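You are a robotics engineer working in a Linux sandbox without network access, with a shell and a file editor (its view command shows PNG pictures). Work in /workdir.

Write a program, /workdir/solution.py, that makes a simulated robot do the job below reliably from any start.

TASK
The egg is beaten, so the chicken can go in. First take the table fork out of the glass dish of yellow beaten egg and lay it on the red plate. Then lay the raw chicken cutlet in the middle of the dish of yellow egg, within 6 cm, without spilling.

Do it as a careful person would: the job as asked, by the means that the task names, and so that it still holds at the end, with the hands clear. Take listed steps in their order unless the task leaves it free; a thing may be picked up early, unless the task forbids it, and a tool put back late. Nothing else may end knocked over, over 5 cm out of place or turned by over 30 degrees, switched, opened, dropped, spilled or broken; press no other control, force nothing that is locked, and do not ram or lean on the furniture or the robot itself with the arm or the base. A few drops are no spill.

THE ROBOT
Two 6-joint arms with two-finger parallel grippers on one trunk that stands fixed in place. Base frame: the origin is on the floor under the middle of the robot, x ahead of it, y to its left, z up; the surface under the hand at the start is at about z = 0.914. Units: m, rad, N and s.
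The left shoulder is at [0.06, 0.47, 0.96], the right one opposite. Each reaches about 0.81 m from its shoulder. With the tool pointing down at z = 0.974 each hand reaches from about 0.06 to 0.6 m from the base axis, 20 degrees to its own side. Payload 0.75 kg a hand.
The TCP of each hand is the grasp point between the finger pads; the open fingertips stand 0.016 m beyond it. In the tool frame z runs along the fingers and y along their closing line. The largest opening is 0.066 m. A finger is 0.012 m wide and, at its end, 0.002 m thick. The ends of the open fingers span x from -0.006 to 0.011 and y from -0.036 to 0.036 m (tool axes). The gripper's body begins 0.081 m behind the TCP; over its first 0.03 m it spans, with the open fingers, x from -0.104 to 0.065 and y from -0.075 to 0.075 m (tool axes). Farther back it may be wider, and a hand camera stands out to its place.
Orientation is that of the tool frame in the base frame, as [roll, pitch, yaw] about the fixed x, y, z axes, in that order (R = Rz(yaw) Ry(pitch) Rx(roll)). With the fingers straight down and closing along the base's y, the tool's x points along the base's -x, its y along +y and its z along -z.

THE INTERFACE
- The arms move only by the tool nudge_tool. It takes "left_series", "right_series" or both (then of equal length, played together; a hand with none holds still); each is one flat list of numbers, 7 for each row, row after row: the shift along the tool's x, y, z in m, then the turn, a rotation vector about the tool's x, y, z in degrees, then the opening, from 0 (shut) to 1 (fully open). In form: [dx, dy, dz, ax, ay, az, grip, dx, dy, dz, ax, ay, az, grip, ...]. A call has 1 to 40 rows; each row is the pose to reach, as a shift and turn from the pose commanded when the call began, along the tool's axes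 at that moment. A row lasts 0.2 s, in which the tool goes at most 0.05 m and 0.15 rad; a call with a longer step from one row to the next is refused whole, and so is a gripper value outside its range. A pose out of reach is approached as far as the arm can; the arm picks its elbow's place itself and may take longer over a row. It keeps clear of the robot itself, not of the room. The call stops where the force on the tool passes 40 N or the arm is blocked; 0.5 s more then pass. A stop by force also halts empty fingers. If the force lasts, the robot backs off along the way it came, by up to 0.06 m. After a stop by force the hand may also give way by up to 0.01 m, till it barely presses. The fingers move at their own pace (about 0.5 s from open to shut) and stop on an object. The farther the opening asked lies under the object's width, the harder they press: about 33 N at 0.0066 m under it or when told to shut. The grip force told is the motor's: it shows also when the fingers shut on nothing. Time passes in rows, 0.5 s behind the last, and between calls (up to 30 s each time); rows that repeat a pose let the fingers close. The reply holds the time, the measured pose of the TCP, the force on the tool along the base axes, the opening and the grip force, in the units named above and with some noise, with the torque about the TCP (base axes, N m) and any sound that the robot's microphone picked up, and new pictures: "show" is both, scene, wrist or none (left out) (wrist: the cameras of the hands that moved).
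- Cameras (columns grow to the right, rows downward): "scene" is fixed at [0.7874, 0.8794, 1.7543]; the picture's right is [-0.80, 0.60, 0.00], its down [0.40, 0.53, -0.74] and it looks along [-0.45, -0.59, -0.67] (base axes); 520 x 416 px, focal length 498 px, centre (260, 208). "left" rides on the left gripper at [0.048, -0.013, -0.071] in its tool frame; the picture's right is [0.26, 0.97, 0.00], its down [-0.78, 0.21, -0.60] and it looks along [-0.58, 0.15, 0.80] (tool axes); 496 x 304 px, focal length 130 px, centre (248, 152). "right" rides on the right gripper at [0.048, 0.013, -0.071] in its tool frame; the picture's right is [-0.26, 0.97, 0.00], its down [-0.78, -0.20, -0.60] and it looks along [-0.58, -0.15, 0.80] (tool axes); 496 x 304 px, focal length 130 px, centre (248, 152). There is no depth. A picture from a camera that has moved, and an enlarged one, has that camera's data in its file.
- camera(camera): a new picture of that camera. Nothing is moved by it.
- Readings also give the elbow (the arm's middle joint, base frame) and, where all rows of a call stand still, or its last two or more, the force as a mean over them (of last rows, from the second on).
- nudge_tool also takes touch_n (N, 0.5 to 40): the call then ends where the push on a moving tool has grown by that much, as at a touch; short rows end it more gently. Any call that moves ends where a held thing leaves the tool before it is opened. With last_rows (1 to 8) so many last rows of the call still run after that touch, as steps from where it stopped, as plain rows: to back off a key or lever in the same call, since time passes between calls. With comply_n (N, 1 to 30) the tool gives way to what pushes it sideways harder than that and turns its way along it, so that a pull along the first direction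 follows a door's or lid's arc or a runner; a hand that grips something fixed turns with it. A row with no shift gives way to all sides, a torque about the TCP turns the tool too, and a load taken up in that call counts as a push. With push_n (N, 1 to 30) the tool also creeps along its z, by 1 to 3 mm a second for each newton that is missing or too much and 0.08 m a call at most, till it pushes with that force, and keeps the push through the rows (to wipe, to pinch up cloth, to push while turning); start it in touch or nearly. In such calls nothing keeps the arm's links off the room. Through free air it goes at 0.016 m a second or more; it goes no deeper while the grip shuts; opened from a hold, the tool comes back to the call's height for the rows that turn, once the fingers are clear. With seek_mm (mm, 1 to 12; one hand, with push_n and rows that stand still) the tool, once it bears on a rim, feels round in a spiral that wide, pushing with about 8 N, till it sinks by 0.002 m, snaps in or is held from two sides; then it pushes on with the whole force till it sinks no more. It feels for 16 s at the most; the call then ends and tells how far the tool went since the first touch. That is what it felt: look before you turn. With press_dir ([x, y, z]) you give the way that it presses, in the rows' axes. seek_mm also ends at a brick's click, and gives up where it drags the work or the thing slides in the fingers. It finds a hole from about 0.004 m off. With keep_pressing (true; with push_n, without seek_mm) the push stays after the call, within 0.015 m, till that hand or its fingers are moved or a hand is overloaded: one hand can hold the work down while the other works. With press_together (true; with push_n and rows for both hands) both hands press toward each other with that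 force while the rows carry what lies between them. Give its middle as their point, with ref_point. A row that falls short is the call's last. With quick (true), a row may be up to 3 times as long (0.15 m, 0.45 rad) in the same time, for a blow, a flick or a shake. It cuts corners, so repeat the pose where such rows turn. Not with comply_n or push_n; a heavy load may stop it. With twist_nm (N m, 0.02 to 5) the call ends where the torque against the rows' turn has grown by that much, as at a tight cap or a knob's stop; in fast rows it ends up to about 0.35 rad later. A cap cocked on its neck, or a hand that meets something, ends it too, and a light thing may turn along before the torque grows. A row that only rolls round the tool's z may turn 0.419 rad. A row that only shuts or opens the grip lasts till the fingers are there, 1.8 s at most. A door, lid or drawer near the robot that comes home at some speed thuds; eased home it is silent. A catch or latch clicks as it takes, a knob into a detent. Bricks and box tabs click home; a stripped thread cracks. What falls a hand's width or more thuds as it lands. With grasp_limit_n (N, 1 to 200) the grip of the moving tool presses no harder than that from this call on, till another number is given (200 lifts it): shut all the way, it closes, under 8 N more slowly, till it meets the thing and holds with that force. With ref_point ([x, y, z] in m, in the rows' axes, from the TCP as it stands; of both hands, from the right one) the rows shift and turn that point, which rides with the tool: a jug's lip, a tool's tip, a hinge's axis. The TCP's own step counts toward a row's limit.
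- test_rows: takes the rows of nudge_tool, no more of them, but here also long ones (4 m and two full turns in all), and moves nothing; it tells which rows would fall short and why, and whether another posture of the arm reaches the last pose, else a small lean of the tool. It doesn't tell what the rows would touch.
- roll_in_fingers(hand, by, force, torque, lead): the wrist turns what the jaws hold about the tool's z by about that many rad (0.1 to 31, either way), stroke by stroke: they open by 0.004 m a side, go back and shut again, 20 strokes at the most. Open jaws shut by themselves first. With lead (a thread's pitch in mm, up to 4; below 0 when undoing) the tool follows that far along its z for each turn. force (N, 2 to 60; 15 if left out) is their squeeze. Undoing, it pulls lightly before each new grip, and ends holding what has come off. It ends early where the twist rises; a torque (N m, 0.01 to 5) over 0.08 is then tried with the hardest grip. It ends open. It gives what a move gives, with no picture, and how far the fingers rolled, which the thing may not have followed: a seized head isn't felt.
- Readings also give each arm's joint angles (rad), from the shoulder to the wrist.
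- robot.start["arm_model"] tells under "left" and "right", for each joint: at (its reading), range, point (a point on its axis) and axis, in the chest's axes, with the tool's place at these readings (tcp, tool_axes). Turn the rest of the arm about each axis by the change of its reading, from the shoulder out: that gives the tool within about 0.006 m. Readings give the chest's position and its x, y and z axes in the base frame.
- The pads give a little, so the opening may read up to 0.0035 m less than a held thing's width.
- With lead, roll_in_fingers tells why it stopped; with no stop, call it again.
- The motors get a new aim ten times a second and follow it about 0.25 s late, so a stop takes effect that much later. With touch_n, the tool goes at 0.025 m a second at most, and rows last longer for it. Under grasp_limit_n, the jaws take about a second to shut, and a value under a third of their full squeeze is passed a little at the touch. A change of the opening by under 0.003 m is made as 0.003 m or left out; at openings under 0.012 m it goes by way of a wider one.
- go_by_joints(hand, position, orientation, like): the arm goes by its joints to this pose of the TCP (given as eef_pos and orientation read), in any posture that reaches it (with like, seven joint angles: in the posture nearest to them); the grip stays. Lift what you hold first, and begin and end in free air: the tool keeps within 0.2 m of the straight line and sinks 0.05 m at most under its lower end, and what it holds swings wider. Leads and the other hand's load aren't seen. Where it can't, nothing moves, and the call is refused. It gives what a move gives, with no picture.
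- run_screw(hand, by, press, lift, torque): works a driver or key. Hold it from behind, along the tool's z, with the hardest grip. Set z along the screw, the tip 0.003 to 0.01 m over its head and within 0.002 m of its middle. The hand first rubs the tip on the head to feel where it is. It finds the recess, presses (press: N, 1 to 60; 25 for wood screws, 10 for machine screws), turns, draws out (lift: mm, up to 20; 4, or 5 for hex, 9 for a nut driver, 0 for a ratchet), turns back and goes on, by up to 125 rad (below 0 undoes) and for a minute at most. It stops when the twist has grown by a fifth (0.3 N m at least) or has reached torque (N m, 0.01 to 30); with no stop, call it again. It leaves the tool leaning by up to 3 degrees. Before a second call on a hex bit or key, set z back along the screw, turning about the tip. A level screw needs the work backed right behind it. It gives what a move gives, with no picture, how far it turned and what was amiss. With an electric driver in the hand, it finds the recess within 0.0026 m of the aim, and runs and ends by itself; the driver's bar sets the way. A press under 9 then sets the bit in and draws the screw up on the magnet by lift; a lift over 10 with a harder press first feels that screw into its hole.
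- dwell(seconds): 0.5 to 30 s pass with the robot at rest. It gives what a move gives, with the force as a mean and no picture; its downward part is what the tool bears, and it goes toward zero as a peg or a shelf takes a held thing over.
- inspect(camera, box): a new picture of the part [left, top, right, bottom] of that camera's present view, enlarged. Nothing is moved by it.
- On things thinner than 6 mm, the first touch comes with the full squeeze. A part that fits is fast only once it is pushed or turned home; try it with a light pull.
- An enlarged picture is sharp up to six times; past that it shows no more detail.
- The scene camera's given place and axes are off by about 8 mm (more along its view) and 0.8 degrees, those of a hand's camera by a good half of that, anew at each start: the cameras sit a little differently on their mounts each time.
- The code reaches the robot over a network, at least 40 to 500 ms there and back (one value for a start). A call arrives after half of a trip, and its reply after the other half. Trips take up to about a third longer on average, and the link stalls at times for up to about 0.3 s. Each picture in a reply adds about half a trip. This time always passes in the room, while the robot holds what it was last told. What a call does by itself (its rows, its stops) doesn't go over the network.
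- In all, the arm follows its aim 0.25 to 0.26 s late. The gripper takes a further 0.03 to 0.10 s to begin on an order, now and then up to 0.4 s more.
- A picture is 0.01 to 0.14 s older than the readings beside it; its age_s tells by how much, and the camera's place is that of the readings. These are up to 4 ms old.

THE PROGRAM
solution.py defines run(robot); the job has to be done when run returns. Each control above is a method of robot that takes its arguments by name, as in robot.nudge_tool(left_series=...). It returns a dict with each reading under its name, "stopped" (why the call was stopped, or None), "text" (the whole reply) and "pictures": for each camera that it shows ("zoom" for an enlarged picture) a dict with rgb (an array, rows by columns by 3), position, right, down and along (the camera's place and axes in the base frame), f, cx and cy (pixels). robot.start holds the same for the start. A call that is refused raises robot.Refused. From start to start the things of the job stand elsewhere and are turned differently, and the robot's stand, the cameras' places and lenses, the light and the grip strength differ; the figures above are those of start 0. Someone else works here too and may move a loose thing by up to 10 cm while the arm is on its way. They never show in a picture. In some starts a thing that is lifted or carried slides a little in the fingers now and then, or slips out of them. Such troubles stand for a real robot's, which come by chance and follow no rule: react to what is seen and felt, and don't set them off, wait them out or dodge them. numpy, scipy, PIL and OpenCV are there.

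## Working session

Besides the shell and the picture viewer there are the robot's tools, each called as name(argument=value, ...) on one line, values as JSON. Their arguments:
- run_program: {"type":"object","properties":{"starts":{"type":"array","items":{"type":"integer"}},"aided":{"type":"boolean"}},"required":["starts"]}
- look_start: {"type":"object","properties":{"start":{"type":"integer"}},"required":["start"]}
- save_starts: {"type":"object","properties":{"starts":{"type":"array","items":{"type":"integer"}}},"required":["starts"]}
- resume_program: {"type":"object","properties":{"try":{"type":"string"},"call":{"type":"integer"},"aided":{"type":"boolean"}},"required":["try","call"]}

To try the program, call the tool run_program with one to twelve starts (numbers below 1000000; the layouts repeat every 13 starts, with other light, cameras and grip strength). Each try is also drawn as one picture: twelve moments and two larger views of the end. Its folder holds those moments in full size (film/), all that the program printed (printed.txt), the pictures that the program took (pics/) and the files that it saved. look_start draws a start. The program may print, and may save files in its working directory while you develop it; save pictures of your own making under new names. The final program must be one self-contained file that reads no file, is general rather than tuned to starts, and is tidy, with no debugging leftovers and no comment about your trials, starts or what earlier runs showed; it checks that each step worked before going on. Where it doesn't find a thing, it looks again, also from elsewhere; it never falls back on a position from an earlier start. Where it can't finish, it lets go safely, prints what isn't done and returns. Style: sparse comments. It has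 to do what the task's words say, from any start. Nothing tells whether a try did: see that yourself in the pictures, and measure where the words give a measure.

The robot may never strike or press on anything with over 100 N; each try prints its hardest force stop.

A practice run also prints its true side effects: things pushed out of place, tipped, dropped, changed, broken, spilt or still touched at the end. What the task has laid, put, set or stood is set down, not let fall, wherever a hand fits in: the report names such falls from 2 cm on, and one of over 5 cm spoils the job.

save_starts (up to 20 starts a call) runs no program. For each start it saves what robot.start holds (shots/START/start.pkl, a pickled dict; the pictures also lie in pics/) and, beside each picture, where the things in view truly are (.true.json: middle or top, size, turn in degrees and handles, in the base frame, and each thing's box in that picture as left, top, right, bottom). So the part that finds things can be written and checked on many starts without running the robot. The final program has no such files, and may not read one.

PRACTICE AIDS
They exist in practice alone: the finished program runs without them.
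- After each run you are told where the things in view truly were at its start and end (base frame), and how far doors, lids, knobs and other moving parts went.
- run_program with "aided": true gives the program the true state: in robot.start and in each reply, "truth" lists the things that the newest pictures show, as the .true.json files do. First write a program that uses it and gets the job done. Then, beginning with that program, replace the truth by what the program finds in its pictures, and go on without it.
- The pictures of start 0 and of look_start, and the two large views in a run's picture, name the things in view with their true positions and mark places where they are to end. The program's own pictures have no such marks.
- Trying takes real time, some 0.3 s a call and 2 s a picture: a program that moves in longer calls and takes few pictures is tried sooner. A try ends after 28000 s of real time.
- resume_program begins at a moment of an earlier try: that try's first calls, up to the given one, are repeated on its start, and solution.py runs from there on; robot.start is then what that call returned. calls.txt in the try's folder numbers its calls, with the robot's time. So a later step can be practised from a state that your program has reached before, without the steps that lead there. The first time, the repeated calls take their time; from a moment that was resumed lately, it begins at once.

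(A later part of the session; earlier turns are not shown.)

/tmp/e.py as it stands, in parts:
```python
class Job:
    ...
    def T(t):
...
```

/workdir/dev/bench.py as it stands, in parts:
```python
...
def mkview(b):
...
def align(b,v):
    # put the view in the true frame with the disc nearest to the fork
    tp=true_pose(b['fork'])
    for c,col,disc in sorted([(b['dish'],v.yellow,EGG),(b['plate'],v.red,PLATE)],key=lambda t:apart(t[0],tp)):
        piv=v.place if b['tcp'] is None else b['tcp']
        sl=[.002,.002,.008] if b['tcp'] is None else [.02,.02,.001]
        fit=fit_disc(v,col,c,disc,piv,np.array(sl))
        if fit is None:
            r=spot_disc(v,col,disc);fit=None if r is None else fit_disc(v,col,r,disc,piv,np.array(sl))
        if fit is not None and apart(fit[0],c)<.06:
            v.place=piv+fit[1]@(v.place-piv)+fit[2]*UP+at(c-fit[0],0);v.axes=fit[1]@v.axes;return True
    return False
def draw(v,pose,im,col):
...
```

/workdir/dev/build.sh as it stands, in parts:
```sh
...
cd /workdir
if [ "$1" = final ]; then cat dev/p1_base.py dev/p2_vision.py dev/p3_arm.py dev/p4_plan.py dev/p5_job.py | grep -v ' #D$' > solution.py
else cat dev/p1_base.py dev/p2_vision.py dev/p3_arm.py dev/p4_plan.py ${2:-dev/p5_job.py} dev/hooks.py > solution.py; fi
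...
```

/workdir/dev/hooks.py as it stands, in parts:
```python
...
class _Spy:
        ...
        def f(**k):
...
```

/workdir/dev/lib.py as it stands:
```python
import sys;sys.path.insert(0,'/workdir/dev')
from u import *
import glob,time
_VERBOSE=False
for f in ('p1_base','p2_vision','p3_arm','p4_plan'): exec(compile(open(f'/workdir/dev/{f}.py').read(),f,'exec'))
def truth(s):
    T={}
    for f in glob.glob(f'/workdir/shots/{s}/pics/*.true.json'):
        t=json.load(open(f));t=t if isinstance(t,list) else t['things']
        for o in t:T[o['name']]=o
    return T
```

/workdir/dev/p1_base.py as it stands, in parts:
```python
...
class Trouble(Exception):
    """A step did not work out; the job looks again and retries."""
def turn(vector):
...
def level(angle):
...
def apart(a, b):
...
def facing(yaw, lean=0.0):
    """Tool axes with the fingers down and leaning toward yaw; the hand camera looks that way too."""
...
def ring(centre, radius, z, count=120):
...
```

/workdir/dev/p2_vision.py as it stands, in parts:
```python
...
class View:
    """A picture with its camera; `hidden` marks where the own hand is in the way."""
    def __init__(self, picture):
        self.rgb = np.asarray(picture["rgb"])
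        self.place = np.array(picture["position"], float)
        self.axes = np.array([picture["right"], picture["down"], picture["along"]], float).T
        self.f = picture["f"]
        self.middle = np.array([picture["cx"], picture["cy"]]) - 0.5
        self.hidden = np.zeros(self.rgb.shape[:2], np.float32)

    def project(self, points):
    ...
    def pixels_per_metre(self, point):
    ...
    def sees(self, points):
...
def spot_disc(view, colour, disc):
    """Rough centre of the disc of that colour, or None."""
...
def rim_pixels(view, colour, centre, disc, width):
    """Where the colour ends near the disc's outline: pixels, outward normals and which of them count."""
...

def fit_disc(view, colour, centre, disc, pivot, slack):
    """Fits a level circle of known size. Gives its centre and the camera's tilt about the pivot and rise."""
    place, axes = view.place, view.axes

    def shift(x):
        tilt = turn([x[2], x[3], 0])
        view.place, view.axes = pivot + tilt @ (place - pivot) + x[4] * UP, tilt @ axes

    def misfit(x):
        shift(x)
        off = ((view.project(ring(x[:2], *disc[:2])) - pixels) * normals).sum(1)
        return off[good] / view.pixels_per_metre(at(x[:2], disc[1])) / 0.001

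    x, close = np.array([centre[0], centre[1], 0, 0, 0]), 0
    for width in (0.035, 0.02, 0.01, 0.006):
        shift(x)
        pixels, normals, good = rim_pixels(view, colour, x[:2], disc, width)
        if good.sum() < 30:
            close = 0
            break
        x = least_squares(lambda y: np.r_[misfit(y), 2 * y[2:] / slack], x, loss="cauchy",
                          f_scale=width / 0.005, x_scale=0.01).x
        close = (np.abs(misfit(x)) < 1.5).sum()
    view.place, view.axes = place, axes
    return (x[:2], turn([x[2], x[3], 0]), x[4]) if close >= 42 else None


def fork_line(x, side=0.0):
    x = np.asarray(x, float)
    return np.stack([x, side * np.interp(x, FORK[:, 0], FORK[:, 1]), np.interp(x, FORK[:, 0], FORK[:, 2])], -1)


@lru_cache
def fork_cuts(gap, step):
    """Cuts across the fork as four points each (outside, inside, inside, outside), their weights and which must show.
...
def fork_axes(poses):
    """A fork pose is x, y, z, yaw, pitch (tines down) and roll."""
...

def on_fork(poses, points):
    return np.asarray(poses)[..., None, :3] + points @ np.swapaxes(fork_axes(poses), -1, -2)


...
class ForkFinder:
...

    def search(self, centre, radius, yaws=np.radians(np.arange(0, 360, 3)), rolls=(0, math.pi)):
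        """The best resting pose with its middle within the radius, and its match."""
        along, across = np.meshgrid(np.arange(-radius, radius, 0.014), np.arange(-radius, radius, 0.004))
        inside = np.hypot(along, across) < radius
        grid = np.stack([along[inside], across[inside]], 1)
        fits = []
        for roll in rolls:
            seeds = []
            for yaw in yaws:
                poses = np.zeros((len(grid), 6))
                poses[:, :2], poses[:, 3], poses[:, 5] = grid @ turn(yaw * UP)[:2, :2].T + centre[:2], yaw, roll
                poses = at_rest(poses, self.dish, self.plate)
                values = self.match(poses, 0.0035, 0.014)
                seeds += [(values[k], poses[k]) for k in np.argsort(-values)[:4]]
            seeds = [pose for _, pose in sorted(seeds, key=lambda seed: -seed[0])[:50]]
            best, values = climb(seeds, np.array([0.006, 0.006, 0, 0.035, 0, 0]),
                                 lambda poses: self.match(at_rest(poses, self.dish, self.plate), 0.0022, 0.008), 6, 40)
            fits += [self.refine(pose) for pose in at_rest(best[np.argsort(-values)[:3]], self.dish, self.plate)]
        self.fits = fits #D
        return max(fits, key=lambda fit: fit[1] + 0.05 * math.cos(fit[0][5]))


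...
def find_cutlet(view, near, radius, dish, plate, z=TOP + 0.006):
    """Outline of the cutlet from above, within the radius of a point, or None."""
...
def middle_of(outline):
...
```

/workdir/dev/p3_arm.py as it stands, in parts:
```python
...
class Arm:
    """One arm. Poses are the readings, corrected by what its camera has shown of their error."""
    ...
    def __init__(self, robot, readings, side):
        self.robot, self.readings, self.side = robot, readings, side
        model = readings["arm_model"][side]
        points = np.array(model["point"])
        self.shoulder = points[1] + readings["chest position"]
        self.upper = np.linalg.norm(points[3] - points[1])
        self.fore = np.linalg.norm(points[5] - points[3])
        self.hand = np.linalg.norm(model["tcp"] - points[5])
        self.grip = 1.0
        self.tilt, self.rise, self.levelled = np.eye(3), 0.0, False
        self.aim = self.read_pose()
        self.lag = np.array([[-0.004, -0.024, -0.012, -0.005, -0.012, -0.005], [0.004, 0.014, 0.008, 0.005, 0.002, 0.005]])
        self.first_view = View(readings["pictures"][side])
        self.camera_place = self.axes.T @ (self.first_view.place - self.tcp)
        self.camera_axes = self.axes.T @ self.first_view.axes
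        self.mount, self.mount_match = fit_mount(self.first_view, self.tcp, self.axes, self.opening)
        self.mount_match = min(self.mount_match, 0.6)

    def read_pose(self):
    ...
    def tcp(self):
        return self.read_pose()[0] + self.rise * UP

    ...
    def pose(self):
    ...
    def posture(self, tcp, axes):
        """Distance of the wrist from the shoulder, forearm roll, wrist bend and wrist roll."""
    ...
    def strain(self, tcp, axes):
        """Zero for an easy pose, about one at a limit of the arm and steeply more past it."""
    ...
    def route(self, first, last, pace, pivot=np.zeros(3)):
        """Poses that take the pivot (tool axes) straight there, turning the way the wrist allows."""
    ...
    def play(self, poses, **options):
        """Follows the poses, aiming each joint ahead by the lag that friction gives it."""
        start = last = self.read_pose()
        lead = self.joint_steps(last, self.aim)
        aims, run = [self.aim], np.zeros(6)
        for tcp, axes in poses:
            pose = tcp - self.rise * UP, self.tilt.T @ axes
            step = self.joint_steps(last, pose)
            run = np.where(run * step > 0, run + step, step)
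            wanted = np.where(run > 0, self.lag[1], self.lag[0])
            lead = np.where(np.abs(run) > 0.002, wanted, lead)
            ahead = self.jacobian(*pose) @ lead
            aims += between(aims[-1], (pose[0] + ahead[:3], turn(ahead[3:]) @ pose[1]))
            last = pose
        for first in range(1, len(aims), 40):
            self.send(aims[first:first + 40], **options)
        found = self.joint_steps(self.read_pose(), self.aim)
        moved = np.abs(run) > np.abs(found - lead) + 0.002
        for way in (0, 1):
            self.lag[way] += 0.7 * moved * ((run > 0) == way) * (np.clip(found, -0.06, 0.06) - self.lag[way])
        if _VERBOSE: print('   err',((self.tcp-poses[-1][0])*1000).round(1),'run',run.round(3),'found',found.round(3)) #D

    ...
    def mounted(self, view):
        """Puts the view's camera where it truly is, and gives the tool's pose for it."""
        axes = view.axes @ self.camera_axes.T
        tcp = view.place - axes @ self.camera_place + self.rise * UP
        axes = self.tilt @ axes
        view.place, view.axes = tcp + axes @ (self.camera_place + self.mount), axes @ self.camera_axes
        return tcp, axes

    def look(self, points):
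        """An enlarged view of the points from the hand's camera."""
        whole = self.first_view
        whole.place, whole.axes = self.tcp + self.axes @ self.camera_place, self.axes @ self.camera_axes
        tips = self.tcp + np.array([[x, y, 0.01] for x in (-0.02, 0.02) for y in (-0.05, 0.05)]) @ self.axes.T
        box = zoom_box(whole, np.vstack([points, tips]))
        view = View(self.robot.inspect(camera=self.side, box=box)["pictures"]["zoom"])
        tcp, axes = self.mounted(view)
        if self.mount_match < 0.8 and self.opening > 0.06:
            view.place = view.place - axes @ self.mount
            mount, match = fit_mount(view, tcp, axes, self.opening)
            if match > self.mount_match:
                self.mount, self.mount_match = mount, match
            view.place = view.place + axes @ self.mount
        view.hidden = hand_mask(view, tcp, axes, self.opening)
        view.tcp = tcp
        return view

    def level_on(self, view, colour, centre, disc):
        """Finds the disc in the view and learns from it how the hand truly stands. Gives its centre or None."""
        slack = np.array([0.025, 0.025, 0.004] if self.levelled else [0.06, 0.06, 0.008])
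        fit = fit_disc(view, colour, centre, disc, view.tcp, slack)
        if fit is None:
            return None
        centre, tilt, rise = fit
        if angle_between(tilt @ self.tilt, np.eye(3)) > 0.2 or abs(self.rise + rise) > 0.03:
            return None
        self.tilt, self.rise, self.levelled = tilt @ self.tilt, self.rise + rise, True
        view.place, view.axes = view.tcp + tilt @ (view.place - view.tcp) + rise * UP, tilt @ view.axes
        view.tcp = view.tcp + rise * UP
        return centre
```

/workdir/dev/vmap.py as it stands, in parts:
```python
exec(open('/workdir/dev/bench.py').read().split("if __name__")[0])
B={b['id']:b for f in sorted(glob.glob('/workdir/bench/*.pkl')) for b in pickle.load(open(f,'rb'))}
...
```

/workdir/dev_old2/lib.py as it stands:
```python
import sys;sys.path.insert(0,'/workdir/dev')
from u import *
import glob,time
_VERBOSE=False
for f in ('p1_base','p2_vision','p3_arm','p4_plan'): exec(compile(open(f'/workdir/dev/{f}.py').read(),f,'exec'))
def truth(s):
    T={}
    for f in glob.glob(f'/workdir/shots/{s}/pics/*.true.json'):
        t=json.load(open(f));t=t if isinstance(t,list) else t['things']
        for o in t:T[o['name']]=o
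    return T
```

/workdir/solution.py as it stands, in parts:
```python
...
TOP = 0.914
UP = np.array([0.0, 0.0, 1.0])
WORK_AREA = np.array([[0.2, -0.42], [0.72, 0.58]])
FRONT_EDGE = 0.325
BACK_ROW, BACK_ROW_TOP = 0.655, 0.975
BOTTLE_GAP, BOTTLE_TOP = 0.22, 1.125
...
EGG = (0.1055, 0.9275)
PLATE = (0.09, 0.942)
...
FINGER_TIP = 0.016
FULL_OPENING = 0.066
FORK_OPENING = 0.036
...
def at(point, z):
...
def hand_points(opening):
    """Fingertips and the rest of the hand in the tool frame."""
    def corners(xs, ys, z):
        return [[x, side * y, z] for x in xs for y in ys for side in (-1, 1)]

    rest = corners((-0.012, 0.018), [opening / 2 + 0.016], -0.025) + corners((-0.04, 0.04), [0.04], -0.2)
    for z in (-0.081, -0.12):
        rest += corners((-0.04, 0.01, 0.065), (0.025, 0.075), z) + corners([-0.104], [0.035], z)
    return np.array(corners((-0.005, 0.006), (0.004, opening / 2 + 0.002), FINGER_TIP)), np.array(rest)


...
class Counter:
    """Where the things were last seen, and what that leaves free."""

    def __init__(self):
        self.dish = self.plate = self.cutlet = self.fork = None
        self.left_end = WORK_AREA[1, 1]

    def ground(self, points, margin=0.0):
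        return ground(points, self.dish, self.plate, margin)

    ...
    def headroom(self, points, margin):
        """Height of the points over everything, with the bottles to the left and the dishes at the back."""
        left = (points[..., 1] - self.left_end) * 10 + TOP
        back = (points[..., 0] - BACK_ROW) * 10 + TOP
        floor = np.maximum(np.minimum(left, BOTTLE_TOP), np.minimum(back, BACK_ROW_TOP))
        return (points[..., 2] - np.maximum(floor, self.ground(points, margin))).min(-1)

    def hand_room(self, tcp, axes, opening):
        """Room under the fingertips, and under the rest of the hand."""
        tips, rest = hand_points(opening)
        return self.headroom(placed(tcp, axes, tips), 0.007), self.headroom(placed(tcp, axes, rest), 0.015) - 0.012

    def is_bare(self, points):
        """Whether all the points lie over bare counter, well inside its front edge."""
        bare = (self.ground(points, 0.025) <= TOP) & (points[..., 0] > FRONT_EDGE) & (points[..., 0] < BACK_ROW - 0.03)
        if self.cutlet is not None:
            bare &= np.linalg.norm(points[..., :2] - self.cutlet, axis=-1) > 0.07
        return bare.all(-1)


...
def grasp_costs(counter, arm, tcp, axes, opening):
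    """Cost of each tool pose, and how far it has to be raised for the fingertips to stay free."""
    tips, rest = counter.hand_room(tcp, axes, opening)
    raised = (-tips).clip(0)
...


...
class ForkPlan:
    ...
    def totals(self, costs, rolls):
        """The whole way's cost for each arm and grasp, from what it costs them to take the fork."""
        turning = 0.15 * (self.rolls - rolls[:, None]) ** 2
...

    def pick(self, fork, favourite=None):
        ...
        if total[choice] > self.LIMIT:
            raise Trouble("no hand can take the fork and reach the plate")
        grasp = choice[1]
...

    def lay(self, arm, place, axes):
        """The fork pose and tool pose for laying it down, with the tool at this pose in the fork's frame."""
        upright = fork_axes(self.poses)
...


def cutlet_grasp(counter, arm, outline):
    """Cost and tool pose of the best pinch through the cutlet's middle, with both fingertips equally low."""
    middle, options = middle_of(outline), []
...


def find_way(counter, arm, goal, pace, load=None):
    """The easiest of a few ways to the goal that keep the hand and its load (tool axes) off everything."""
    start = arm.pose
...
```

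View /workdir/view/a.png

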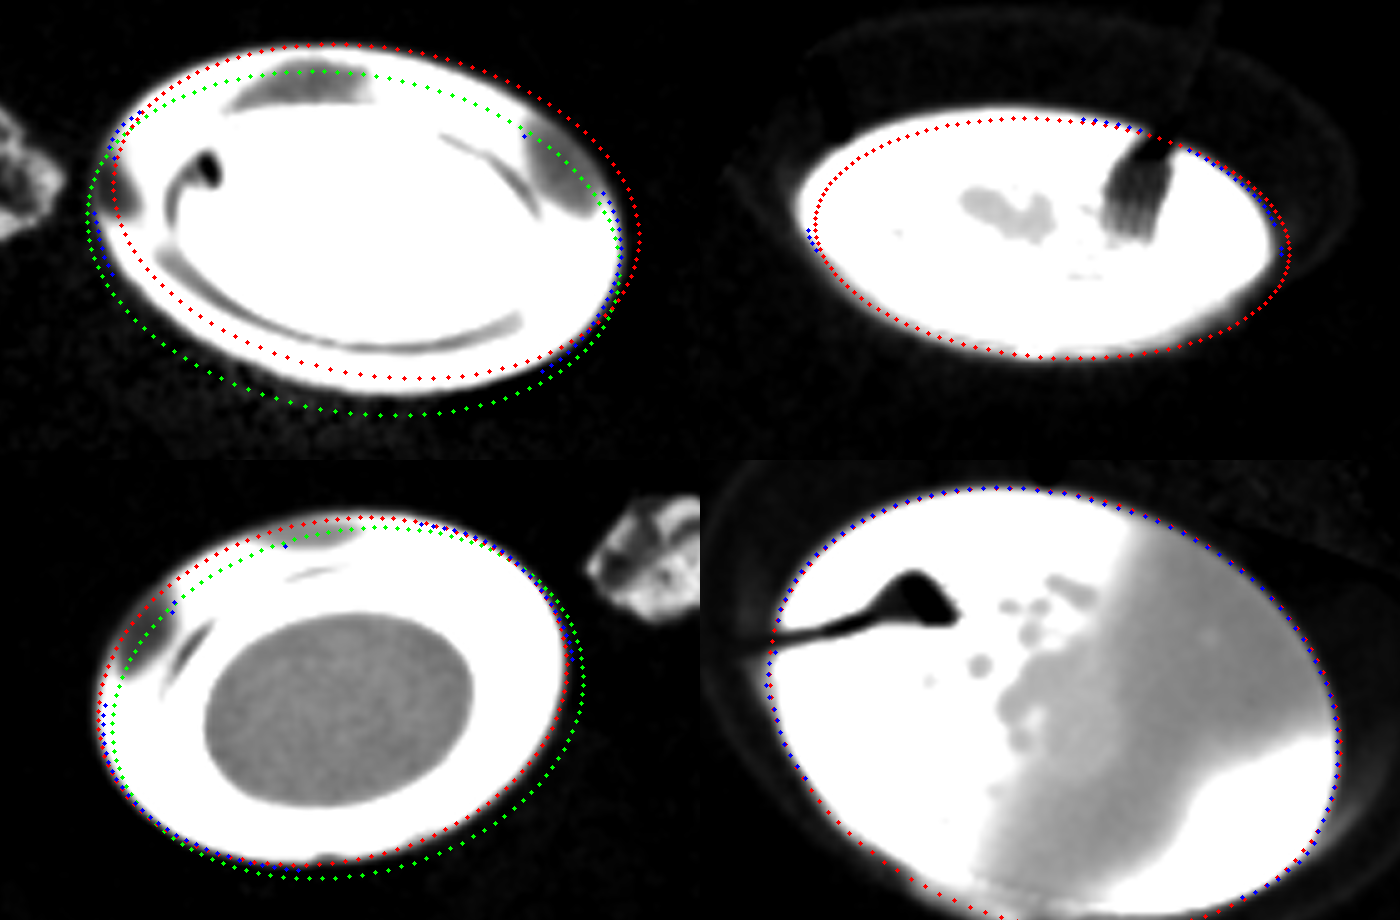

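```bash
cd /workdir; export OMP_NUM_THREADS=1 OPENBLAS_NUM_THREADS=1; python3 - <<'E'
p='dev/p2_vision.py';s=open(p).read()
a=s.index('def fit_disc');b=s.index('def fork_line')
s=s[:a]+'''def fit_disc(view, colour, centre, disc, slack):
    """Fits a level circle of known size, letting the camera tilt and rise within the slack.

    Gives the centre, the tilt and the rise and leaves the view so, or None.
    """
    start = view.place, view.axes

    def misfit(x):
        tilt = turn([x[2], x[3], 0])
        view.place, view.axes = view.pivot + tilt @ (start[0] - view.pivot) + x[4] * UP, tilt @ start[1]
        off = ((view.project(ring(x[:2], *disc[:2])) - pixels) * normals).sum(1)
        return off[good] / view.pixels_per_metre(at(x[:2], disc[1]))

    def errors(x):
        return np.r_[SPOKE * width / 0.005 * np.arcsinh(np.arcsinh(misfit(x) * 5 / width)), x[2:] / slack]

    x = np.array([centre[0], centre[1], 0, 0, 0])
    for width in (0.035, 0.02, 0.01, 0.006):
        pixels, normals, good = rim_pixels(view, colour, x[:2], disc, width)
        if good.sum() < 30:
            break
        x = least_squares(errors, x, x_scale=0.01).x
        if (np.abs(misfit(x)) < 0.0017).sum() >= 42 and width < 0.01:
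            view.pivot = view.pivot + x[4] * UP
            return x[:2], turn([x[2], x[3], 0]), x[4]
    view.place, view.axes = start
    return None


'''+s[b:]
s=s.replace("        self.hidden = np.zeros(self.rgb.shape[:2], np.float32)\n","        self.pivot = self.place\n        self.hidden = np.zeros(self.rgb.shape[:2], np.float32)\n")
s='SPOKE=0.5\n'+s
open(p,'w').write(s)
p='dev/bench.py';s=open(p).read()
a=s.index("        piv=");b=s.index("    return False")
s=s[:a]+'''        v.pivot=v.place if b['tcp'] is None else b['tcp']
        sl=np.array([.001,.001,.01] if b['tcp'] is None else [.02,.02,.002])
        fit=fit_disc(v,col,c,disc,sl)
        if fit is None:
            r=spot_disc(v,col,disc);fit=None if r is None else fit_disc(v,col,r,disc,sl)
        if fit is not None:
            v.place=v.place+at(c-fit[0],0);return True
'''+s[b:]
open(p,'w').write(s)
E
cat > /tmp/t3.py <<'E'
exec(open('/workdir/dev/lib.py').read())
for SPOKE in (.5,1):
  for s in (0,1,2,3,4,5,6,7,9,10,11,12):
    st=pickle.load(open(f'/workdir/shots/{s}/start.pkl','rb'));T=truth(s);v=View(st['pictures']['scene'])
    d=spot_disc(v,v.yellow,EGG);f=fit_disc(v,v.yellow,d,EGG,[.001,.001,.012]) if d is not None else None
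    if f is None: print(s,'no dish');continue
    e=T['egg pie dish']['centre'][:2]-f[0]
    v.place=v.pivot=v.place+at(e,0)
    p=spot_disc(v,v.red,PLATE);out=[]
    o=find_cutlet(v,WORK_AREA.mean(0),.5,np.array(T['egg pie dish']['centre']),np.array(T['red side plate']['centre']))
    for sl in (.001,.003):
        keep=v.place,v.axes,v.pivot
        g=fit_disc(v,v.red,p,PLATE,[.001,.001,sl]) if p is not None else None
        v.place,v.axes,v.pivot=keep
        out.append(None if g is None else ((g[0]-T['red side plate']['centre'][:2])*1000).round())
    print(s,'rise',round(f[2]*1000),'dish',(e*1000).round(),'plate',*out,'cutlet',None if o is None else ((middle_of(o)-T['chicken cutlet']['centre'][:2])*1000).round())
E
python3 /tmp/t3.py
```

```text
0 rise 1 dish [-0. -5.] plate [-1.  4.] [-1.  4.] cutlet [-0. -3.]
1 rise -12 dish [15. -2.] plate [  6. -13.] [  6. -15.] cutlet [  5. -11.]
2 rise 5 dish [-4.  1.] plate [-0. -0.] [1. 1.] cutlet [-1. -4.]
3 rise -16 dish [ 4. -2.] plate [1. 1.] [-0.  1.] cutlet [ 1. -0.]
4 rise 7 dish [ 9. 17.] plate [7. 5.] [8. 4.] cutlet [ 4. -1.]
5 rise 12 dish [-1. 15.] plate [1. 3.] [1. 3.] cutlet [-1.  0.]
6 rise 4 dish [ 7. -1.] plate [1. 3.] [-0.  0.] cutlet [3. 0.]
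7 rise -8 dish [0. 2.] plate [ 2. -3.] [ 2. -3.] cutlet [ 2. -5.]
9 rise -4 dish [  1. -11.] plate [-0.  1.] [0. 1.] cutlet [-0. -1.]
10 rise 5 dish [-11.  -4.] plate [-1. -0.] [-2. -0.] cutlet [ 2. -2.]
11 rise -3 dish [-1.  1.] plate [3. 3.] [3. 3.] cutlet [ 1. -2.]
12 rise -3 dish [ 3. -3.] plate [5. 6.] [5. 5.] cutlet [ 5. -2.]
0 rise 2 dish [-1. -5.] plate [-1.  4.] [-2.  3.] cutlet [-0. -3.]
1 rise -14 dish [14.  1.] plate [  6. -14.] [  6. -15.] cutlet [  5. -10.]
2 rise 5 dish [-4.  1.] plate [2. 2.] [2. 2.] cutlet [-1. -4.]
3 rise -16 dish [ 3. -1.] plate [-0.  1.] [-1.  1.] cutlet [ 1. -0.]
4 rise 7 dish [ 9. 16.] plate [8. 4.] [8. 4.] cutlet [ 4. -1.]
5 rise 13 dish [-1. 14.] plate [1. 3.] [1. 3.] cutlet [-1.  0.]
6 rise 4 dish [ 7. -1.] plate [-1.  0.] [-1. -1.] cutlet [3. 0.]
7 rise -9 dish [-0.  3.] plate [ 2. -3.] [ 2. -2.] cutlet [ 2. -5.]
9 rise -4 dish [  0. -11.] plate [1. 1.] [1. 1.] cutlet [-0. -1.]
10 rise 5 dish [-11.  -4.] plate [-2. -1.] [-2. -1.] cutlet [ 2. -2.]
11 rise -3 dish [-1.  1.] plate [3. 3.] [3. 3.] cutlet [ 1. -2.]
12 rise -3 dish [ 3. -3.] plate [5. 5.] [5. 3.] cutlet [ 5. -2.]
```

```bash
cd /workdir; export OMP_NUM_THREADS=1 OPENBLAS_NUM_THREADS=1; cat > /tmp/v3.py <<'E'
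exec(open('/workdir/dev/bench.py').read().split("if __name__")[0])
B=[b for f in sorted(glob.glob('/workdir/bench/*.pkl')) for b in pickle.load(open(f,'rb'))]
for b in B:
    if b['tcp'] is None: continue
    out=''
    for c,k,disc in[(b['dish'],'yellow',EGG),(b['plate'],'red',PLATE)]:
        v=mkview(b);v.pivot=b['tcp'];vis=v.sees(ring(c,*disc[:2])).mean()
        f=fit_disc(v,getattr(v,k),c,disc,np.array([.02,.02,.002]))
        out+=f' | {k[0]} vis {vis:.2f} '+('-' if f is None else f'{((f[0]-c)*1000).round()} {Rotation.from_matrix(f[1]).as_rotvec(degrees=True)[:2].round(1)} {f[2]*1000:.0f}')
    print(b['id'],b['cam'][0],f"z {b['tcp'][2]:.2f}",out)
E
python3 /tmp/v3.py
```

```text
9:7:9 l z 1.04  | y vis 0.49 - | r vis 0.00 -
10:0:9 l z 1.03  | y vis 0.15 - | r vis 0.00 -
10:0:33 l z 1.02  | y vis 0.70 [-8.  2.] [-0.2  0.5] -1 | r vis 0.00 -
10:0:47 l z 1.03  | y vis 0.70 [-10.   1.] [-0.   0.1] -0 | r vis 0.00 -
10:1:9 l z 1.14  | y vis 0.97 [3. 1.] [ 0.2 -0. ] 0 | r vis 0.16 -
10:1:11 l z 1.04  | y vis 0.29 - | r vis 0.00 -
10:1:31 l z 1.00  | y vis 0.00 - | r vis 0.47 [-2.  2.] [-0.2 -0.1] 1
10:1:33 l z 1.00  | y vis 0.00 - | r vis 0.55 [-0.  4.] [-0.3 -0.3] 1
10:1:75 l z 1.00  | y vis 0.00 - | r vis 0.35 [-2.  3.] [-0.4 -0.6] 1
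10:1:77 l z 0.99  | y vis 0.00 - | r vis 0.55 [-0.  3.] [-0.5 -0.5] 1
10:1:98 l z 1.00  | y vis 0.00 - | r vis 0.38 [-3.  2.] [-0.4 -0.4] 1
10:1:158 l z 1.01  | y vis 0.00 - | r vis 0.41 [-1.  2.] [-0.5 -0.6] 1
10:2:9 l z 1.04  | y vis 0.26 - | r vis 0.00 -
10:3:9 l z 1.02  | y vis 0.57 [1. 2.] [-0.3 -0.1] 1 | r vis 0.00 -
10:3:24 l z 1.14  | y vis 0.82 [ 5. -2.] [-0.6  0.5] -2 | r vis 0.25 -
10:3:37 l z 1.14  | y vis 0.69 [1. 1.] [-0.5  1.7] -1 | r vis 0.87 [12.  9.] [0.3 1.5] 1
10:3:39 l z 1.13  | y vis 0.57 [ 6. -2.] [-0.7  0.7] -1 | r vis 0.38 [10. 11.] [0.9 1.1] -0
10:3:41 l z 1.14  | y vis 0.89 [2. 5.] [-0.3  1.4] -2 | r vis 0.09 -
10:3:43 l z 1.14  | y vis 0.68 [11.  1.] [ 0.7 -0.7] -3 | r vis 0.23 -
10:3:46 r z 1.14  | y vis 0.12 - | r vis 0.82 [-0. -1.] [ 0.8 -1.3] 1
10:3:48 r z 1.14  | y vis 0.00 - | r vis 0.63 [-1. -1.] [ 0.7 -1.4] 1
10:3:51 l z 1.13  | y vis 0.58 [4. 9.] [ 1.5 -0.3] -1 | r vis 0.00 -
10:3:53 l z 1.14  | y vis 0.44 [8. 1.] [1.5 0.3] -1 | r vis 0.00 -
10:3:56 r z 1.14  | y vis 0.00 - | r vis 0.28 [-10.  -2.] [ 0.6 -0.8] 0
10:3:58 r z 1.14  | y vis 0.00 - | r vis 0.29 -
10:3:63 r z 1.14  | y vis 0.00 - | r vis 0.18 -
10:3:73 r z 1.14  | y vis 0.00 - | r vis 0.17 -
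10:3:78 r z 1.14  | y vis 0.00 - | r vis 0.17 -
10:3:83 r z 1.14  | y vis 0.00 - | r vis 0.00 -
10:3:88 r z 1.14  | y vis 0.00 - | r vis 0.00 -
10:3:93 r z 1.14  | y vis 0.00 - | r vis 0.00 -
10:4:9 l z 1.03  | y vis 0.82 [ 4. -1.] [ 0.1 -1.6] -0 | r vis 0.00 -
10:5:9 l z 1.02  | y vis 0.49 [-1. 11.] [-0.2 -0.2] 0 | r vis 0.81 -
10:5:29 l z 1.02  | y vis 0.68 [4. 8.] [-0.3 -0.3] 1 | r vis 0.00 -
10:5:34 l z 1.02  | y vis 0.52 [1. 5.] [ 0.1 -0.3] 0 | r vis 0.65 -
11:7:9 l z 1.04  | y vis 0.52 - | r vis 0.00 -
11:7:32 l z 1.02  | y vis 0.74 [0. 8.] [-0.2  0.2] -2 | r vis 0.00 -
```

```bash
cd /workdir; export OMP_NUM_THREADS=1 OPENBLAS_NUM_THREADS=1; python3 - <<'E'
p='dev/p3_arm.py';s=open(p).read()
s=s.replace("self.tilt, self.rise, self.levelled = np.eye(3), 0.0, False","self.tilt, self.levelled = np.eye(3), False")
s=s.replace("return self.read_pose()[0] + self.rise * UP","return self.read_pose()[0]")
s=s.replace("pose = tcp - self.rise * UP, self.tilt.T @ axes","pose = tcp, self.tilt.T @ axes")
s=s.replace("tcp = view.place - axes @ self.camera_place + self.rise * UP","tcp = view.place - axes @ self.camera_place")
s=s.replace("start = last = self.read_pose()","last = self.read_pose()")
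s=s.replace("        view.tcp = tcp\n","        view.pivot, view.arm = tcp, self\n")
a=s.index("    def level_on")
s=s[:a]+'''    def level_on(self, view, colour, centre, disc):
        """Finds the disc in the view and learns from it how the hand is truly tilted. Gives its centre or None."""
        slack = 0.02 if self.levelled else 0.06
        fit = fit_disc(view, colour, centre, disc, [slack, slack, 0.001])
        if fit is None:
            return None
        self.tilt, self.levelled = fit[1] @ self.tilt, True
        return fit[0]


'''
open(p,'w').write(s)
p='dev/p2_vision.py';s=open(p).read()
s=s.replace("self.pivot = self.place\n","self.pivot, self.arm = self.place, None\n")
s=s.replace("""        if (np.abs(misfit(x)) < 0.0017).sum() >= 42 and width < 0.01:""","""        if (np.abs(misfit(x)) < 0.0017).sum() >= 42 and width < 0.01 and (np.abs(x[2:] / slack) < 3.5).all():""")
s=s.replace("rolls=(0, math.pi)):","likely_roll=0.0):").replace("for roll in rolls:","for roll in (0, math.pi):").replace("0.05 * math.cos(fit[0][5]))","0.03 * math.cos(fit[0][5] - likely_roll))")
open(p,'w').write(s)
E
cat > dev/p4_plan.py <<'E'
def hand_points(opening):
    """Fingertips and the rest of the hand in the tool frame."""
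    def corners(xs, ys, z):
        return [[x, side * y, z] for x in xs for y in ys for side in (-1, 1)]

    rest = corners((-0.012, 0.018), [opening / 2 + 0.016], -0.025) + corners((-0.04, 0.04), [0.04], -0.2)
    for z in (-0.081, -0.12):
        rest += corners((-0.04, 0.01, 0.065), (0.025, 0.075), z) + corners([-0.104], [0.035], z)
    return np.array(corners((-0.005, 0.006), (0.004, opening / 2 + 0.002), FINGER_TIP)), np.array(rest)


def placed(tcp, axes, points):
    return tcp[..., None, :] + points @ np.swapaxes(axes, -1, -2)


class Counter:
    """Where the things were last seen, and what that leaves free."""

    def __init__(self):
        self.dish = self.plate = self.cutlet = self.fork = None
        self.fork_laid = False
        self.left_end = WORK_AREA[1, 1]

    def ground(self, points, margin=0.0):
        return ground(points, self.dish, self.plate, margin)

    def at_rest(self, poses):
        return at_rest(poses, self.dish, self.plate)

    def headroom(self, points, margin):
        """Height of the points over everything, with the bottles to the left and the dishes at the back."""
        left = (points[..., 1] - self.left_end) * 10 + TOP
        back = (points[..., 0] - BACK_ROW) * 10 + TOP
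        floor = np.maximum(np.minimum(left, BOTTLE_TOP), np.minimum(back, BACK_ROW_TOP))
        if self.fork_laid:
            along, across, _ = np.moveaxis((points - self.fork[:3]) @ turn(self.fork[3] * UP), -1, 0)
            over_fork = (np.abs(along) < 0.105 + margin) & (np.abs(across) < 0.012 + margin)
            floor = np.maximum(floor, over_fork * (self.fork[2] + 0.01))
        return (points[..., 2] - np.maximum(floor, self.ground(points, margin))).min(-1)

    def hand_room(self, tcp, axes, opening):
        """Room under the fingertips, and under the rest of the hand."""
        tips, rest = hand_points(opening)
        return self.headroom(placed(tcp, axes, tips), 0.007), self.headroom(placed(tcp, axes, rest), 0.015) - 0.012

    def from_cutlet(self, points):
        """How near the points come to the cutlet's middle."""
        if self.cutlet is None:
            return np.ones(points.shape[:-2])
        return np.linalg.norm(points[..., :2] - self.cutlet, axis=-1).min(-1)

    def is_bare(self, points):
        """Whether all the points lie over bare counter, well inside its front edge."""
        bare = (self.ground(points, 0.03) <= TOP) & (points[..., 0] > FRONT_EDGE) & (points[..., 0] < BACK_ROW - 0.03)
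        return bare.all(-1) & (self.from_cutlet(points) > 0.08)


def grasp_costs(counter, arm, tcp, axes, opening):
    """Cost of each tool pose, and how far it has to be raised for the fingertips to stay free."""
    tips, rest = counter.hand_room(tcp, axes, opening)
    raised = (-tips).clip(0)
    return arm.strain(tcp, axes) + 5000 * (-rest - raised).clip(0), raised


def raise_cost(raised, most):
    return 2 * (raised / most) ** 2 + 5000 * (raised - most).clip(0)


class ForkPlan:
    """The cheapest way of the fork to the plate, by way of the bare counter where one grip can't reach."""

    LIMIT = 40
    BITE = 0.013

    def __init__(self, counter, arms):
        self.counter, self.arms = counter, arms
        self.roll = math.pi * (math.cos(counter.fork[5]) < 0)
        grasps = np.array(list(itertools.product((-0.08, -0.066, -0.045, -0.02, 0.005, 0.024), range(-45, 50, 5), (0, 1))))
        self.spots = grasps[:, 0]
        self.axes = np.array([facing(0, math.radians(lean)) @ turn(flip * math.pi * UP) for _, lean, flip in grasps])
        self.liking = 0.8 * (grasps[:, 1] / 45) ** 2 + 3 * (self.spots + 0.08)
        self.poses, extra, final = self.resting_places()
        costs, self.rolls, raised = self.rate(*self.on_handle(self.poses))
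        self.laying = costs + raise_cost(raised, 0.014)
        taking = costs + raise_cost(raised, 0.008)
        self.onward = np.where(final, extra, math.inf)
        self.onward = np.array([extra[k] + (0 if final[k] else self.totals(taking[:, k], self.rolls[:, k]).min())
                                for k in range(len(extra))])

    def resting_places(self):
        """Fork poses on the plate and on the bare counter, their costs, and which are on the plate."""
        counter, backs = self.counter, np.repeat([0.012, 0.028, 0.04], 36)
        on_plate = np.array([[*(counter.plate - back * level(yaw)[:2]), 0, yaw, 0, self.roll]
                             for back, yaw in zip(backs, np.radians(np.arange(len(backs)) * 10))])
        aside = np.array([[x, y, 0, yaw, 0, self.roll] for x in np.arange(0.35, 0.61, 0.04)
                          for y in np.arange(-0.2, 0.17, 0.04) for yaw in np.radians(np.arange(0, 360, 30))])
        aside = aside[counter.is_bare(on_fork(aside, SPINE))]
        crowding = 2 * ((0.1 - counter.from_cutlet(on_fork(on_plate, SPINE))).clip(0) / 0.04) ** 2
        costs = np.r_[crowding + 30 * np.abs(backs - 0.028), np.full(len(aside), 12)]
        return counter.at_rest(np.vstack([on_plate, aside])), costs, np.arange(len(costs)) < len(on_plate)

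    def on_handle(self, poses):
        """Tool poses of all the grasps on forks at the poses; the fingers stay level however the fork is rolled."""
        axes = upright(poses)[..., None, :, :] @ self.axes
        return on_fork(poses, fork_line(self.spots)) - axes[..., 2] * (FINGER_TIP - self.BITE), axes

    def rate(self, tcp, axes):
        costs, raised = zip(*(grasp_costs(self.counter, arm, tcp, axes, FORK_OPENING) for arm in self.arms))
        return np.array(costs), np.array([arm.posture(tcp, axes)[3] for arm in self.arms]), raised[0]

    def totals(self, taking, rolls):
        """The whole way's cost for each arm and grasp, from what it costs them to take the fork."""
        open_to = np.isfinite(self.onward)
        turning = 0.15 * (self.rolls[:, open_to] - rolls[:, None]) ** 2
        return taking + self.liking + (self.laying[:, open_to] + self.onward[open_to, None] + turning).min(1)

    def pick(self, favourite=None):
        """The arm and grasp, and the tool pose with which to take the fork."""
        tcp, axes = self.on_handle(self.counter.fork)
        costs, rolls, raised = self.rate(tcp, axes)
        total = self.totals(costs + raise_cost(raised, 0.008), rolls)
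        if favourite is not None:
            total[favourite] -= 1
        choice = np.unravel_index(total.argmin(), total.shape)
        if total[choice] > self.LIMIT:
            raise Trouble("no hand can take the fork and reach the plate")
        grasp = choice[1]
        self.total, self.raised = total[choice], raised[grasp] #D
        return choice, (tcp[grasp] + max(raised[grasp] - 0.002, 0) * UP, axes[grasp])

    def lay(self, arm, place, axes):
        """The fork pose and tool pose for laying it down, with the tool at this pose in the fork's frame."""
        frames = upright(self.poses)
        tcp, axes = self.poses[:, :3] + frames @ place, frames @ axes
        costs, raised = grasp_costs(self.counter, arm, tcp, axes, FORK_OPENING)
        turning = 0.15 * (arm.posture(tcp, axes)[3] - arm.posture(*arm.pose)[3]) ** 2
        best = (costs + raise_cost(raised, 0.014) + self.onward + turning).argmin()
        self.raised = raised[best] #D
        return self.poses[best], (tcp[best] + (raised[best] + 0.001) * UP, axes[best])


def cutlet_grasp(counter, arm, outline):
    """Cost and tool pose of the best pinch through the cutlet's middle, with both fingertips equally low."""
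    middle, options = middle_of(outline), []
    for yaw in np.radians(np.arange(0, 360, 5)):
        ahead, across = level(yaw), level(yaw + math.pi / 2)
        along, aside = (outline - middle) @ ahead[:2], (outline - middle) @ across[:2]
        for shift in (-0.005, 0, 0.005):
            chord = aside[np.abs(along - shift) < 0.005]
            spot = at(middle, 0) + ahead * shift + across * (chord.max() + chord.min()) / 2
            spot[2] = counter.ground(spot) + 0.001
            cost = (max(np.ptp(chord) - 0.063, 0) / 0.01) ** 2 + 40 * abs(shift)
            for lean in np.radians(np.arange(0, 50, 5)):
                axes = facing(yaw, lean)
                tcp = spot - axes[:, 2] * FINGER_TIP + 0.005 * math.sin(lean) * UP
                options.append((cost + 2 * lean ** 2, tcp, axes))
    liking, tcp, axes = (np.array(part) for part in zip(*options))
    costs, raised = grasp_costs(counter, arm, tcp, axes, FULL_OPENING)
    total = costs + raise_cost(raised, 0.008) + liking + 0.15 * np.linalg.norm(axes - arm.axes, axis=(1, 2))
    best = total.argmin()
    return total[best], (tcp[best] + raised[best] * UP, axes[best])


def find_way(counter, arm, goal, pace, load=None):
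    """The easiest of a few ways to the goal that keep the hand and its load (tool axes) off everything."""
    start = arm.pose
    pivot = np.zeros(3) if load is None else load.mean(0)
    first, last = (tcp + axes @ pivot for tcp, axes in (start, goal))
    ways = [[goal]]
    for spot, rise in itertools.product((first, (first + last) / 2, last, at(counter.dish - [0.02, 0.09], 0)),
                                        (0, 0.05, 0.12)):
        spot = at(spot, max(first[2], last[2]) + rise)
        stops = [(at(first, spot[2]), start[1]), (spot, start[1]), (spot, goal[1]), (at(last, spot[2]), goal[1])]
        ways.append([(point - axes @ pivot, axes) for point, axes in stops] + [goal])
    best = math.inf, None
    for stops in ways:
        poses = [pose for leg in zip([start] + stops, stops) for pose in arm.route(*leg, pace, pivot)]
        tcp, axes = (np.array(part) for part in zip(*poses))
        tips, rest = counter.hand_room(tcp, axes, arm.opening)
        room = np.minimum(tips - 0.008, rest)
        if load is not None:
            room = np.minimum(room, counter.headroom(placed(tcp, axes, load), 0.015) - 0.008)
        cost = 0.05 * (1 + 0.3 * arm.strain(tcp, axes)).sum() + 1000 * (-room).clip(0).max()
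        best = min(best, (cost, poses), key=lambda option: option[0])
    counter.way = best[0], len(best[1]) #D
    return best[1]


E
python3 - <<'E'
p='/workdir/dev/p2_vision.py';s=open(p).read()
s=s.replace('''def on_fork(''','''def upright(poses):
    return fork_axes(np.asarray(poses) * [1, 1, 1, 1, 1, 0])


def on_fork(''')
s=s.replace('''@lru_cache
def fork_cuts''','''SPINE = fork_line(np.linspace(-0.1, 0.1, 9))


@lru_cache
def fork_cuts''')
open(p,'w').write(s)
E
cat > /tmp/t.py <<'E'
exec(open('/workdir/dev/lib.py').read())
for s in (0,1,2,3,4,5,6,7,9,10,11,12):
    st=pickle.load(open(f'/workdir/shots/{s}/start.pkl','rb'));T=truth(s)
    arms=[Arm(None,dict(st),k) for k in('left','right')]
    c=Counter();c.dish=np.array(T['egg pie dish']['centre'][:2]);c.plate=np.array(T['red side plate']['centre'][:2]);c.cutlet=np.array(T['chicken cutlet']['centre'][:2]);c.left_end=c.dish[1]+BOTTLE_GAP
    f=T['table fork'];c.fork=c.at_rest([*f['centre'],math.radians(f['yaw']),0,0])[0]
    out=f'{s:2}'
    for leg in range(3):
        t0=time.time();P=ForkPlan(c,arms);ch,(tcp,ax)=P.pick();a=arms[ch[0]];r0=P.raised
        U=upright(c.fork);pl,gx=U.T@(tcp-c.fork[:3]),U.T@ax
        a.readings[a.side+'_eef_pos']=tcp;a.readings[a.side+'_orientation']=Rotation.from_matrix(ax).as_euler('xyz')
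        pose,(t2,a2)=P.lay(a,pl,gx)
        out+=f" | {a.side[0]} {P.total:.1f} s {P.spots[ch[1]]:.3f} b {math.degrees(math.asin(P.axes[ch[1]][0,2])):.0f} f{ch[1]%2} r {r0*1000:.0f} st {a.strain(tcp,ax):.1f} -> {pose[:2].round(2)} yaw {math.degrees(pose[3])%360:.0f} off {apart(pose,c.plate):.3f} r {P.raised*1000:.0f} st {a.strain(t2,a2):.1f} cut {c.from_cutlet(on_fork(pose,SPINE)):.2f}"
        c.fork=pose
        if apart(pose,c.plate)<.05: break
    print(out,f'{time.time()-t0:.1f}s')
E
python3 /tmp/t.py
```

```text
 0 | l 15.7 s 0.024 b -5 f1 r 0 st 0.0 -> [0.43 0.08] yaw 210 off 0.257 r 6 st 0.6 cut 0.08 | r 2.4 s 0.024 b -45 f1 r 6 st 0.2 -> [ 0.52 -0.17] yaw 170 off 0.028 r 0 st 0.0 cut 0.12 0.3s
 1 | l 0.4 s -0.080 b 20 f0 r 0 st 0.0 -> [0.49 0.03] yaw 290 off 0.028 r 0 st 0.1 cut 0.14 0.4s
 2 | l 1.6 s -0.080 b 20 f1 r 0 st 0.1 -> [0.49 0.  ] yaw 280 off 0.028 r 0 st 0.5 cut 0.12 0.3s
 3 | l 1.7 s 0.005 b 40 f0 r 0 st 0.0 -> [ 0.5  -0.03] yaw 300 off 0.028 r 0 st 0.8 cut 0.11 0.2s
 4 | l 1.7 s -0.080 b 45 f0 r 0 st 0.0 -> [ 0.51 -0.13] yaw 320 off 0.028 r 4 st 0.7 cut 0.10 0.3s
 5 | l 23.3 s 0.024 b -10 f1 r 0 st 0.0 -> [0.43 0.08] yaw 180 off 0.180 r 6 st 0.1 cut 0.08 | l 10.4 s 0.024 b -45 f1 r 6 st 0.0 -> [ 0.53 -0.08] yaw 130 off 0.012 r 0 st 6.9 cut 0.06 0.3s
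 6 | l 1.1 s -0.080 b 30 f0 r 0 st 0.0 -> [ 0.47 -0.07] yaw 280 off 0.028 r 0 st 0.7 cut 0.10 0.3s
 7 | l 0.8 s -0.080 b 25 f0 r 0 st 0.0 -> [0.52 0.02] yaw 310 off 0.028 r 0 st 0.1 cut 0.11 0.3s
 9 | l 2.7 s -0.080 b 45 f0 r 0 st 0.0 -> [ 0.49 -0.14] yaw 290 off 0.028 r 4 st 0.6 cut 0.10 0.2s
10 | l 15.8 s 0.024 b 0 f0 r 0 st 0.0 -> [0.43 0.12] yaw 210 off 0.232 r 5 st 0.2 cut 0.09 | r 3.1 s 0.024 b -45 f1 r 6 st 0.8 -> [ 0.58 -0.07] yaw 190 off 0.028 r 0 st 0.2 cut 0.12 0.3sTraceback (most recent call last):
  File "/tmp/t.py", line 9, in <module>
    t0=time.time();P=ForkPlan(c,arms);ch,(tcp,ax)=P.pick();a=arms[ch[0]];r0=P.raised
                                                  ~~~~~~^^
  File "p4_plan", line 126, in pick
Trouble: no hand can take the fork and reach the plate
```

```bash
cd /workdir; export OMP_NUM_THREADS=1 OPENBLAS_NUM_THREADS=1; python3 - <<'E'
p='dev/p4_plan.py';s=open(p).read()
a=s.index("    def resting_places");b=s.index("    def on_handle")
s=s[:a]+'''    def resting_places(self):
        """Fork poses on the plate and on the bare counter, their costs, and which are on the plate.

        A far plate is reached with the handle on its rim and the tines still a little up.
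        """
        counter = self.counter
        back, yaw, tipped = np.array(list(itertools.product(
            (0.012, 0.028, 0.04), np.radians(range(0, 360, 10)), np.radians((0, 7, 14, 21, 28))))).T
        on_plate = np.zeros((len(back), 6)) + [*counter.plate, 0, 0, 0, self.roll]
        on_plate[:, :4] += np.stack([-back * np.cos(yaw), -back * np.sin(yaw), 0 * yaw, yaw], 1)
        on_plate = counter.at_rest(on_plate)
        on_plate[:, 2] += (PLATE[0] - back) * np.sin(tipped)
        on_plate[:, 4] -= tipped
        crowding = 2 * ((0.1 - counter.from_cutlet(on_fork(on_plate, SPINE))).clip(0) / 0.04) ** 2
        aside = np.array([[x, y, 0, yaw, 0, self.roll] for x in np.arange(0.35, 0.61, 0.04)
                          for y in np.arange(-0.2, 0.17, 0.04) for yaw in np.radians(range(0, 360, 30))])
        aside = counter.at_rest(aside)[counter.is_bare(on_fork(aside, SPINE))]
        costs = np.r_[crowding + 30 * np.abs(back - 0.028) + (tipped / 0.2) ** 2, np.full(len(aside), 12)]
        return np.vstack([on_plate, aside]), costs, np.arange(len(costs)) < len(on_plate)

'''+s[b:]
open(p,'w').write(s)
E
sed -i 's/off {apart(pose,c.plate):.3f}/off {apart(pose,c.plate):.3f} pitch {math.degrees(pose[4]):.0f}/' /tmp/t.py; python3 /tmp/t.py; cat /tmp/mc.py
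```

```text
 0 | l 9.0 s -0.080 b 15 f0 r 0 st 1.7 -> [ 0.47 -0.14] yaw 300 off 0.040 pitch -17 r 0 st 0.9 cut 0.07 1.4s
 1 | l 0.4 s -0.080 b 20 f0 r 0 st 0.0 -> [0.49 0.03] yaw 290 off 0.028 pitch 2 r 0 st 0.1 cut 0.14 1.2s
 2 | l 1.6 s -0.080 b 20 f1 r 0 st 0.1 -> [0.49 0.  ] yaw 280 off 0.028 pitch 2 r 0 st 0.5 cut 0.12 1.0s
 3 | l 1.7 s 0.005 b 40 f0 r 0 st 0.0 -> [ 0.5  -0.03] yaw 300 off 0.028 pitch 2 r 0 st 0.8 cut 0.11 0.9s
 4 | l 1.7 s -0.080 b 45 f0 r 0 st 0.0 -> [ 0.51 -0.13] yaw 320 off 0.028 pitch 2 r 4 st 0.7 cut 0.10 1.0s
 5 | l 8.4 s 0.024 b 35 f1 r 0 st 2.0 -> [ 0.51 -0.04] yaw 290 off 0.040 pitch -17 r 0 st 1.0 cut 0.08 0.9s
 6 | l 1.1 s -0.080 b 30 f0 r 0 st 0.0 -> [ 0.47 -0.07] yaw 280 off 0.028 pitch 2 r 0 st 0.7 cut 0.10 1.0s
 7 | l 0.8 s -0.080 b 25 f0 r 0 st 0.0 -> [0.52 0.02] yaw 310 off 0.028 pitch 2 r 0 st 0.1 cut 0.11 1.0s
 9 | l 2.7 s -0.080 b 45 f0 r 0 st 0.0 -> [ 0.49 -0.14] yaw 290 off 0.028 pitch 2 r 4 st 0.6 cut 0.10 1.0s
10 | l 4.3 s -0.080 b 15 f0 r 0 st 0.9 -> [ 0.54 -0.04] yaw 300 off 0.040 pitch -10 r 0 st 0.8 cut 0.09 1.0s
11 | l 37.3 s -0.080 b 5 f0 r 0 st 14.4 -> [ 0.48 -0.13] yaw 300 off 0.040 pitch -24 r 0 st 15.7 cut 0.08 1.0s
12 | l 1.2 s -0.080 b 25 f0 r 0 st 0.1 -> [ 0.5  -0.04] yaw 300 off 0.028 pitch 2 r 0 st 0.4 cut 0.09 1.0s
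exec(open('/workdir/dev/lib.py').read())
st=pickle.load(open('shots/7/start.pkl','rb'));rd=dict(st);arms=[Arm(None,rd,s) for s in('left','right')]
def setpose(a,p):
    rd[a.side+'_eef_pos']=p[0];rd[a.side+'_orientation']=Rotation.from_matrix(p[1]).as_euler('xyz')
rng=np.random.default_rng(1);import collections;cnt=collections.Counter()
for it in range(150):
    s=rng.choice([0,1,2,3,4,5,6,7,9,10,11,12])
    T=truth(s);c=Counter();c.dish=np.array(T['egg pie dish']['centre'][:2]);c.plate=np.array(T['red side plate']['centre'][:2]);c.cutlet=np.array(T['chicken cutlet']['centre'][:2]);c.left_end=c.dish[1]+BOTTLE_GAP
    if it%2:
        p=c.plate+level(rng.uniform(0,6.3))[:2]*.1
        if apart(p,c.dish)>.235 and apart(p,c.cutlet)>.13 and p[0]<.58:c.plate=p
    y=rng.uniform(-3.14,3.14);fork=c.at_rest([*(c.dish-.084*level(y)[:2]+.043*level(y+1.57)[:2]),0,y,0,0])[0]
    plan=ForkPlan(c,arms);out=[];bad=False
    for leg in range(4):
        try: ch,g=plan.pick(fork)
        except Trouble: out.append('FAIL');bad=True;break
        a=arms[ch[0]]
        setpose(a,(at(c.dish,1.13)-[.07,0,0],facing(0)) if ch[0]==0 else (np.array([.4,-.2,1.1]),facing(0)))
        find_way(c,a,(g[0]-g[1][:,2]*.05,g[1]),.04);w0=c.way
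        F=fork_axes(fork);place,ax=F.T@(g[0]-fork[:3]),F.T@g[1]
        load=(fork_line(np.linspace(-.1,.1,9))-place)@ax
        setpose(a,(g[0]+.07*UP,g[1]))
        pose,h=plan.lay(a,place,ax);on='plate' if apart(pose,c.plate)<.05 else 'dish' if apart(pose,c.dish)<.12 else 'counter'
        find_way(c,a,(h[0]+UP*(.05),h[1]),.03,load)
        out.append(f'{a.side} {plan.total:.1f} s{plan.places[ch[1]][0]:.3f} b{math.degrees(math.asin(plan.axes[ch[1]][0,2])):.0f} f{ch[1]%2} {on} y{math.degrees(pose[3]):.0f} w{w0[0]:.0f},{c.way[0]:.0f}')
        cnt[(a.side,on)]+=1;bad|=max(w0[0],c.way[0])>5 or leg>1
        fork=pose
        if on=='plate': break
    if bad: print(s,c.plate.round(2),round(math.degrees(y)),out)
print(cnt)
```

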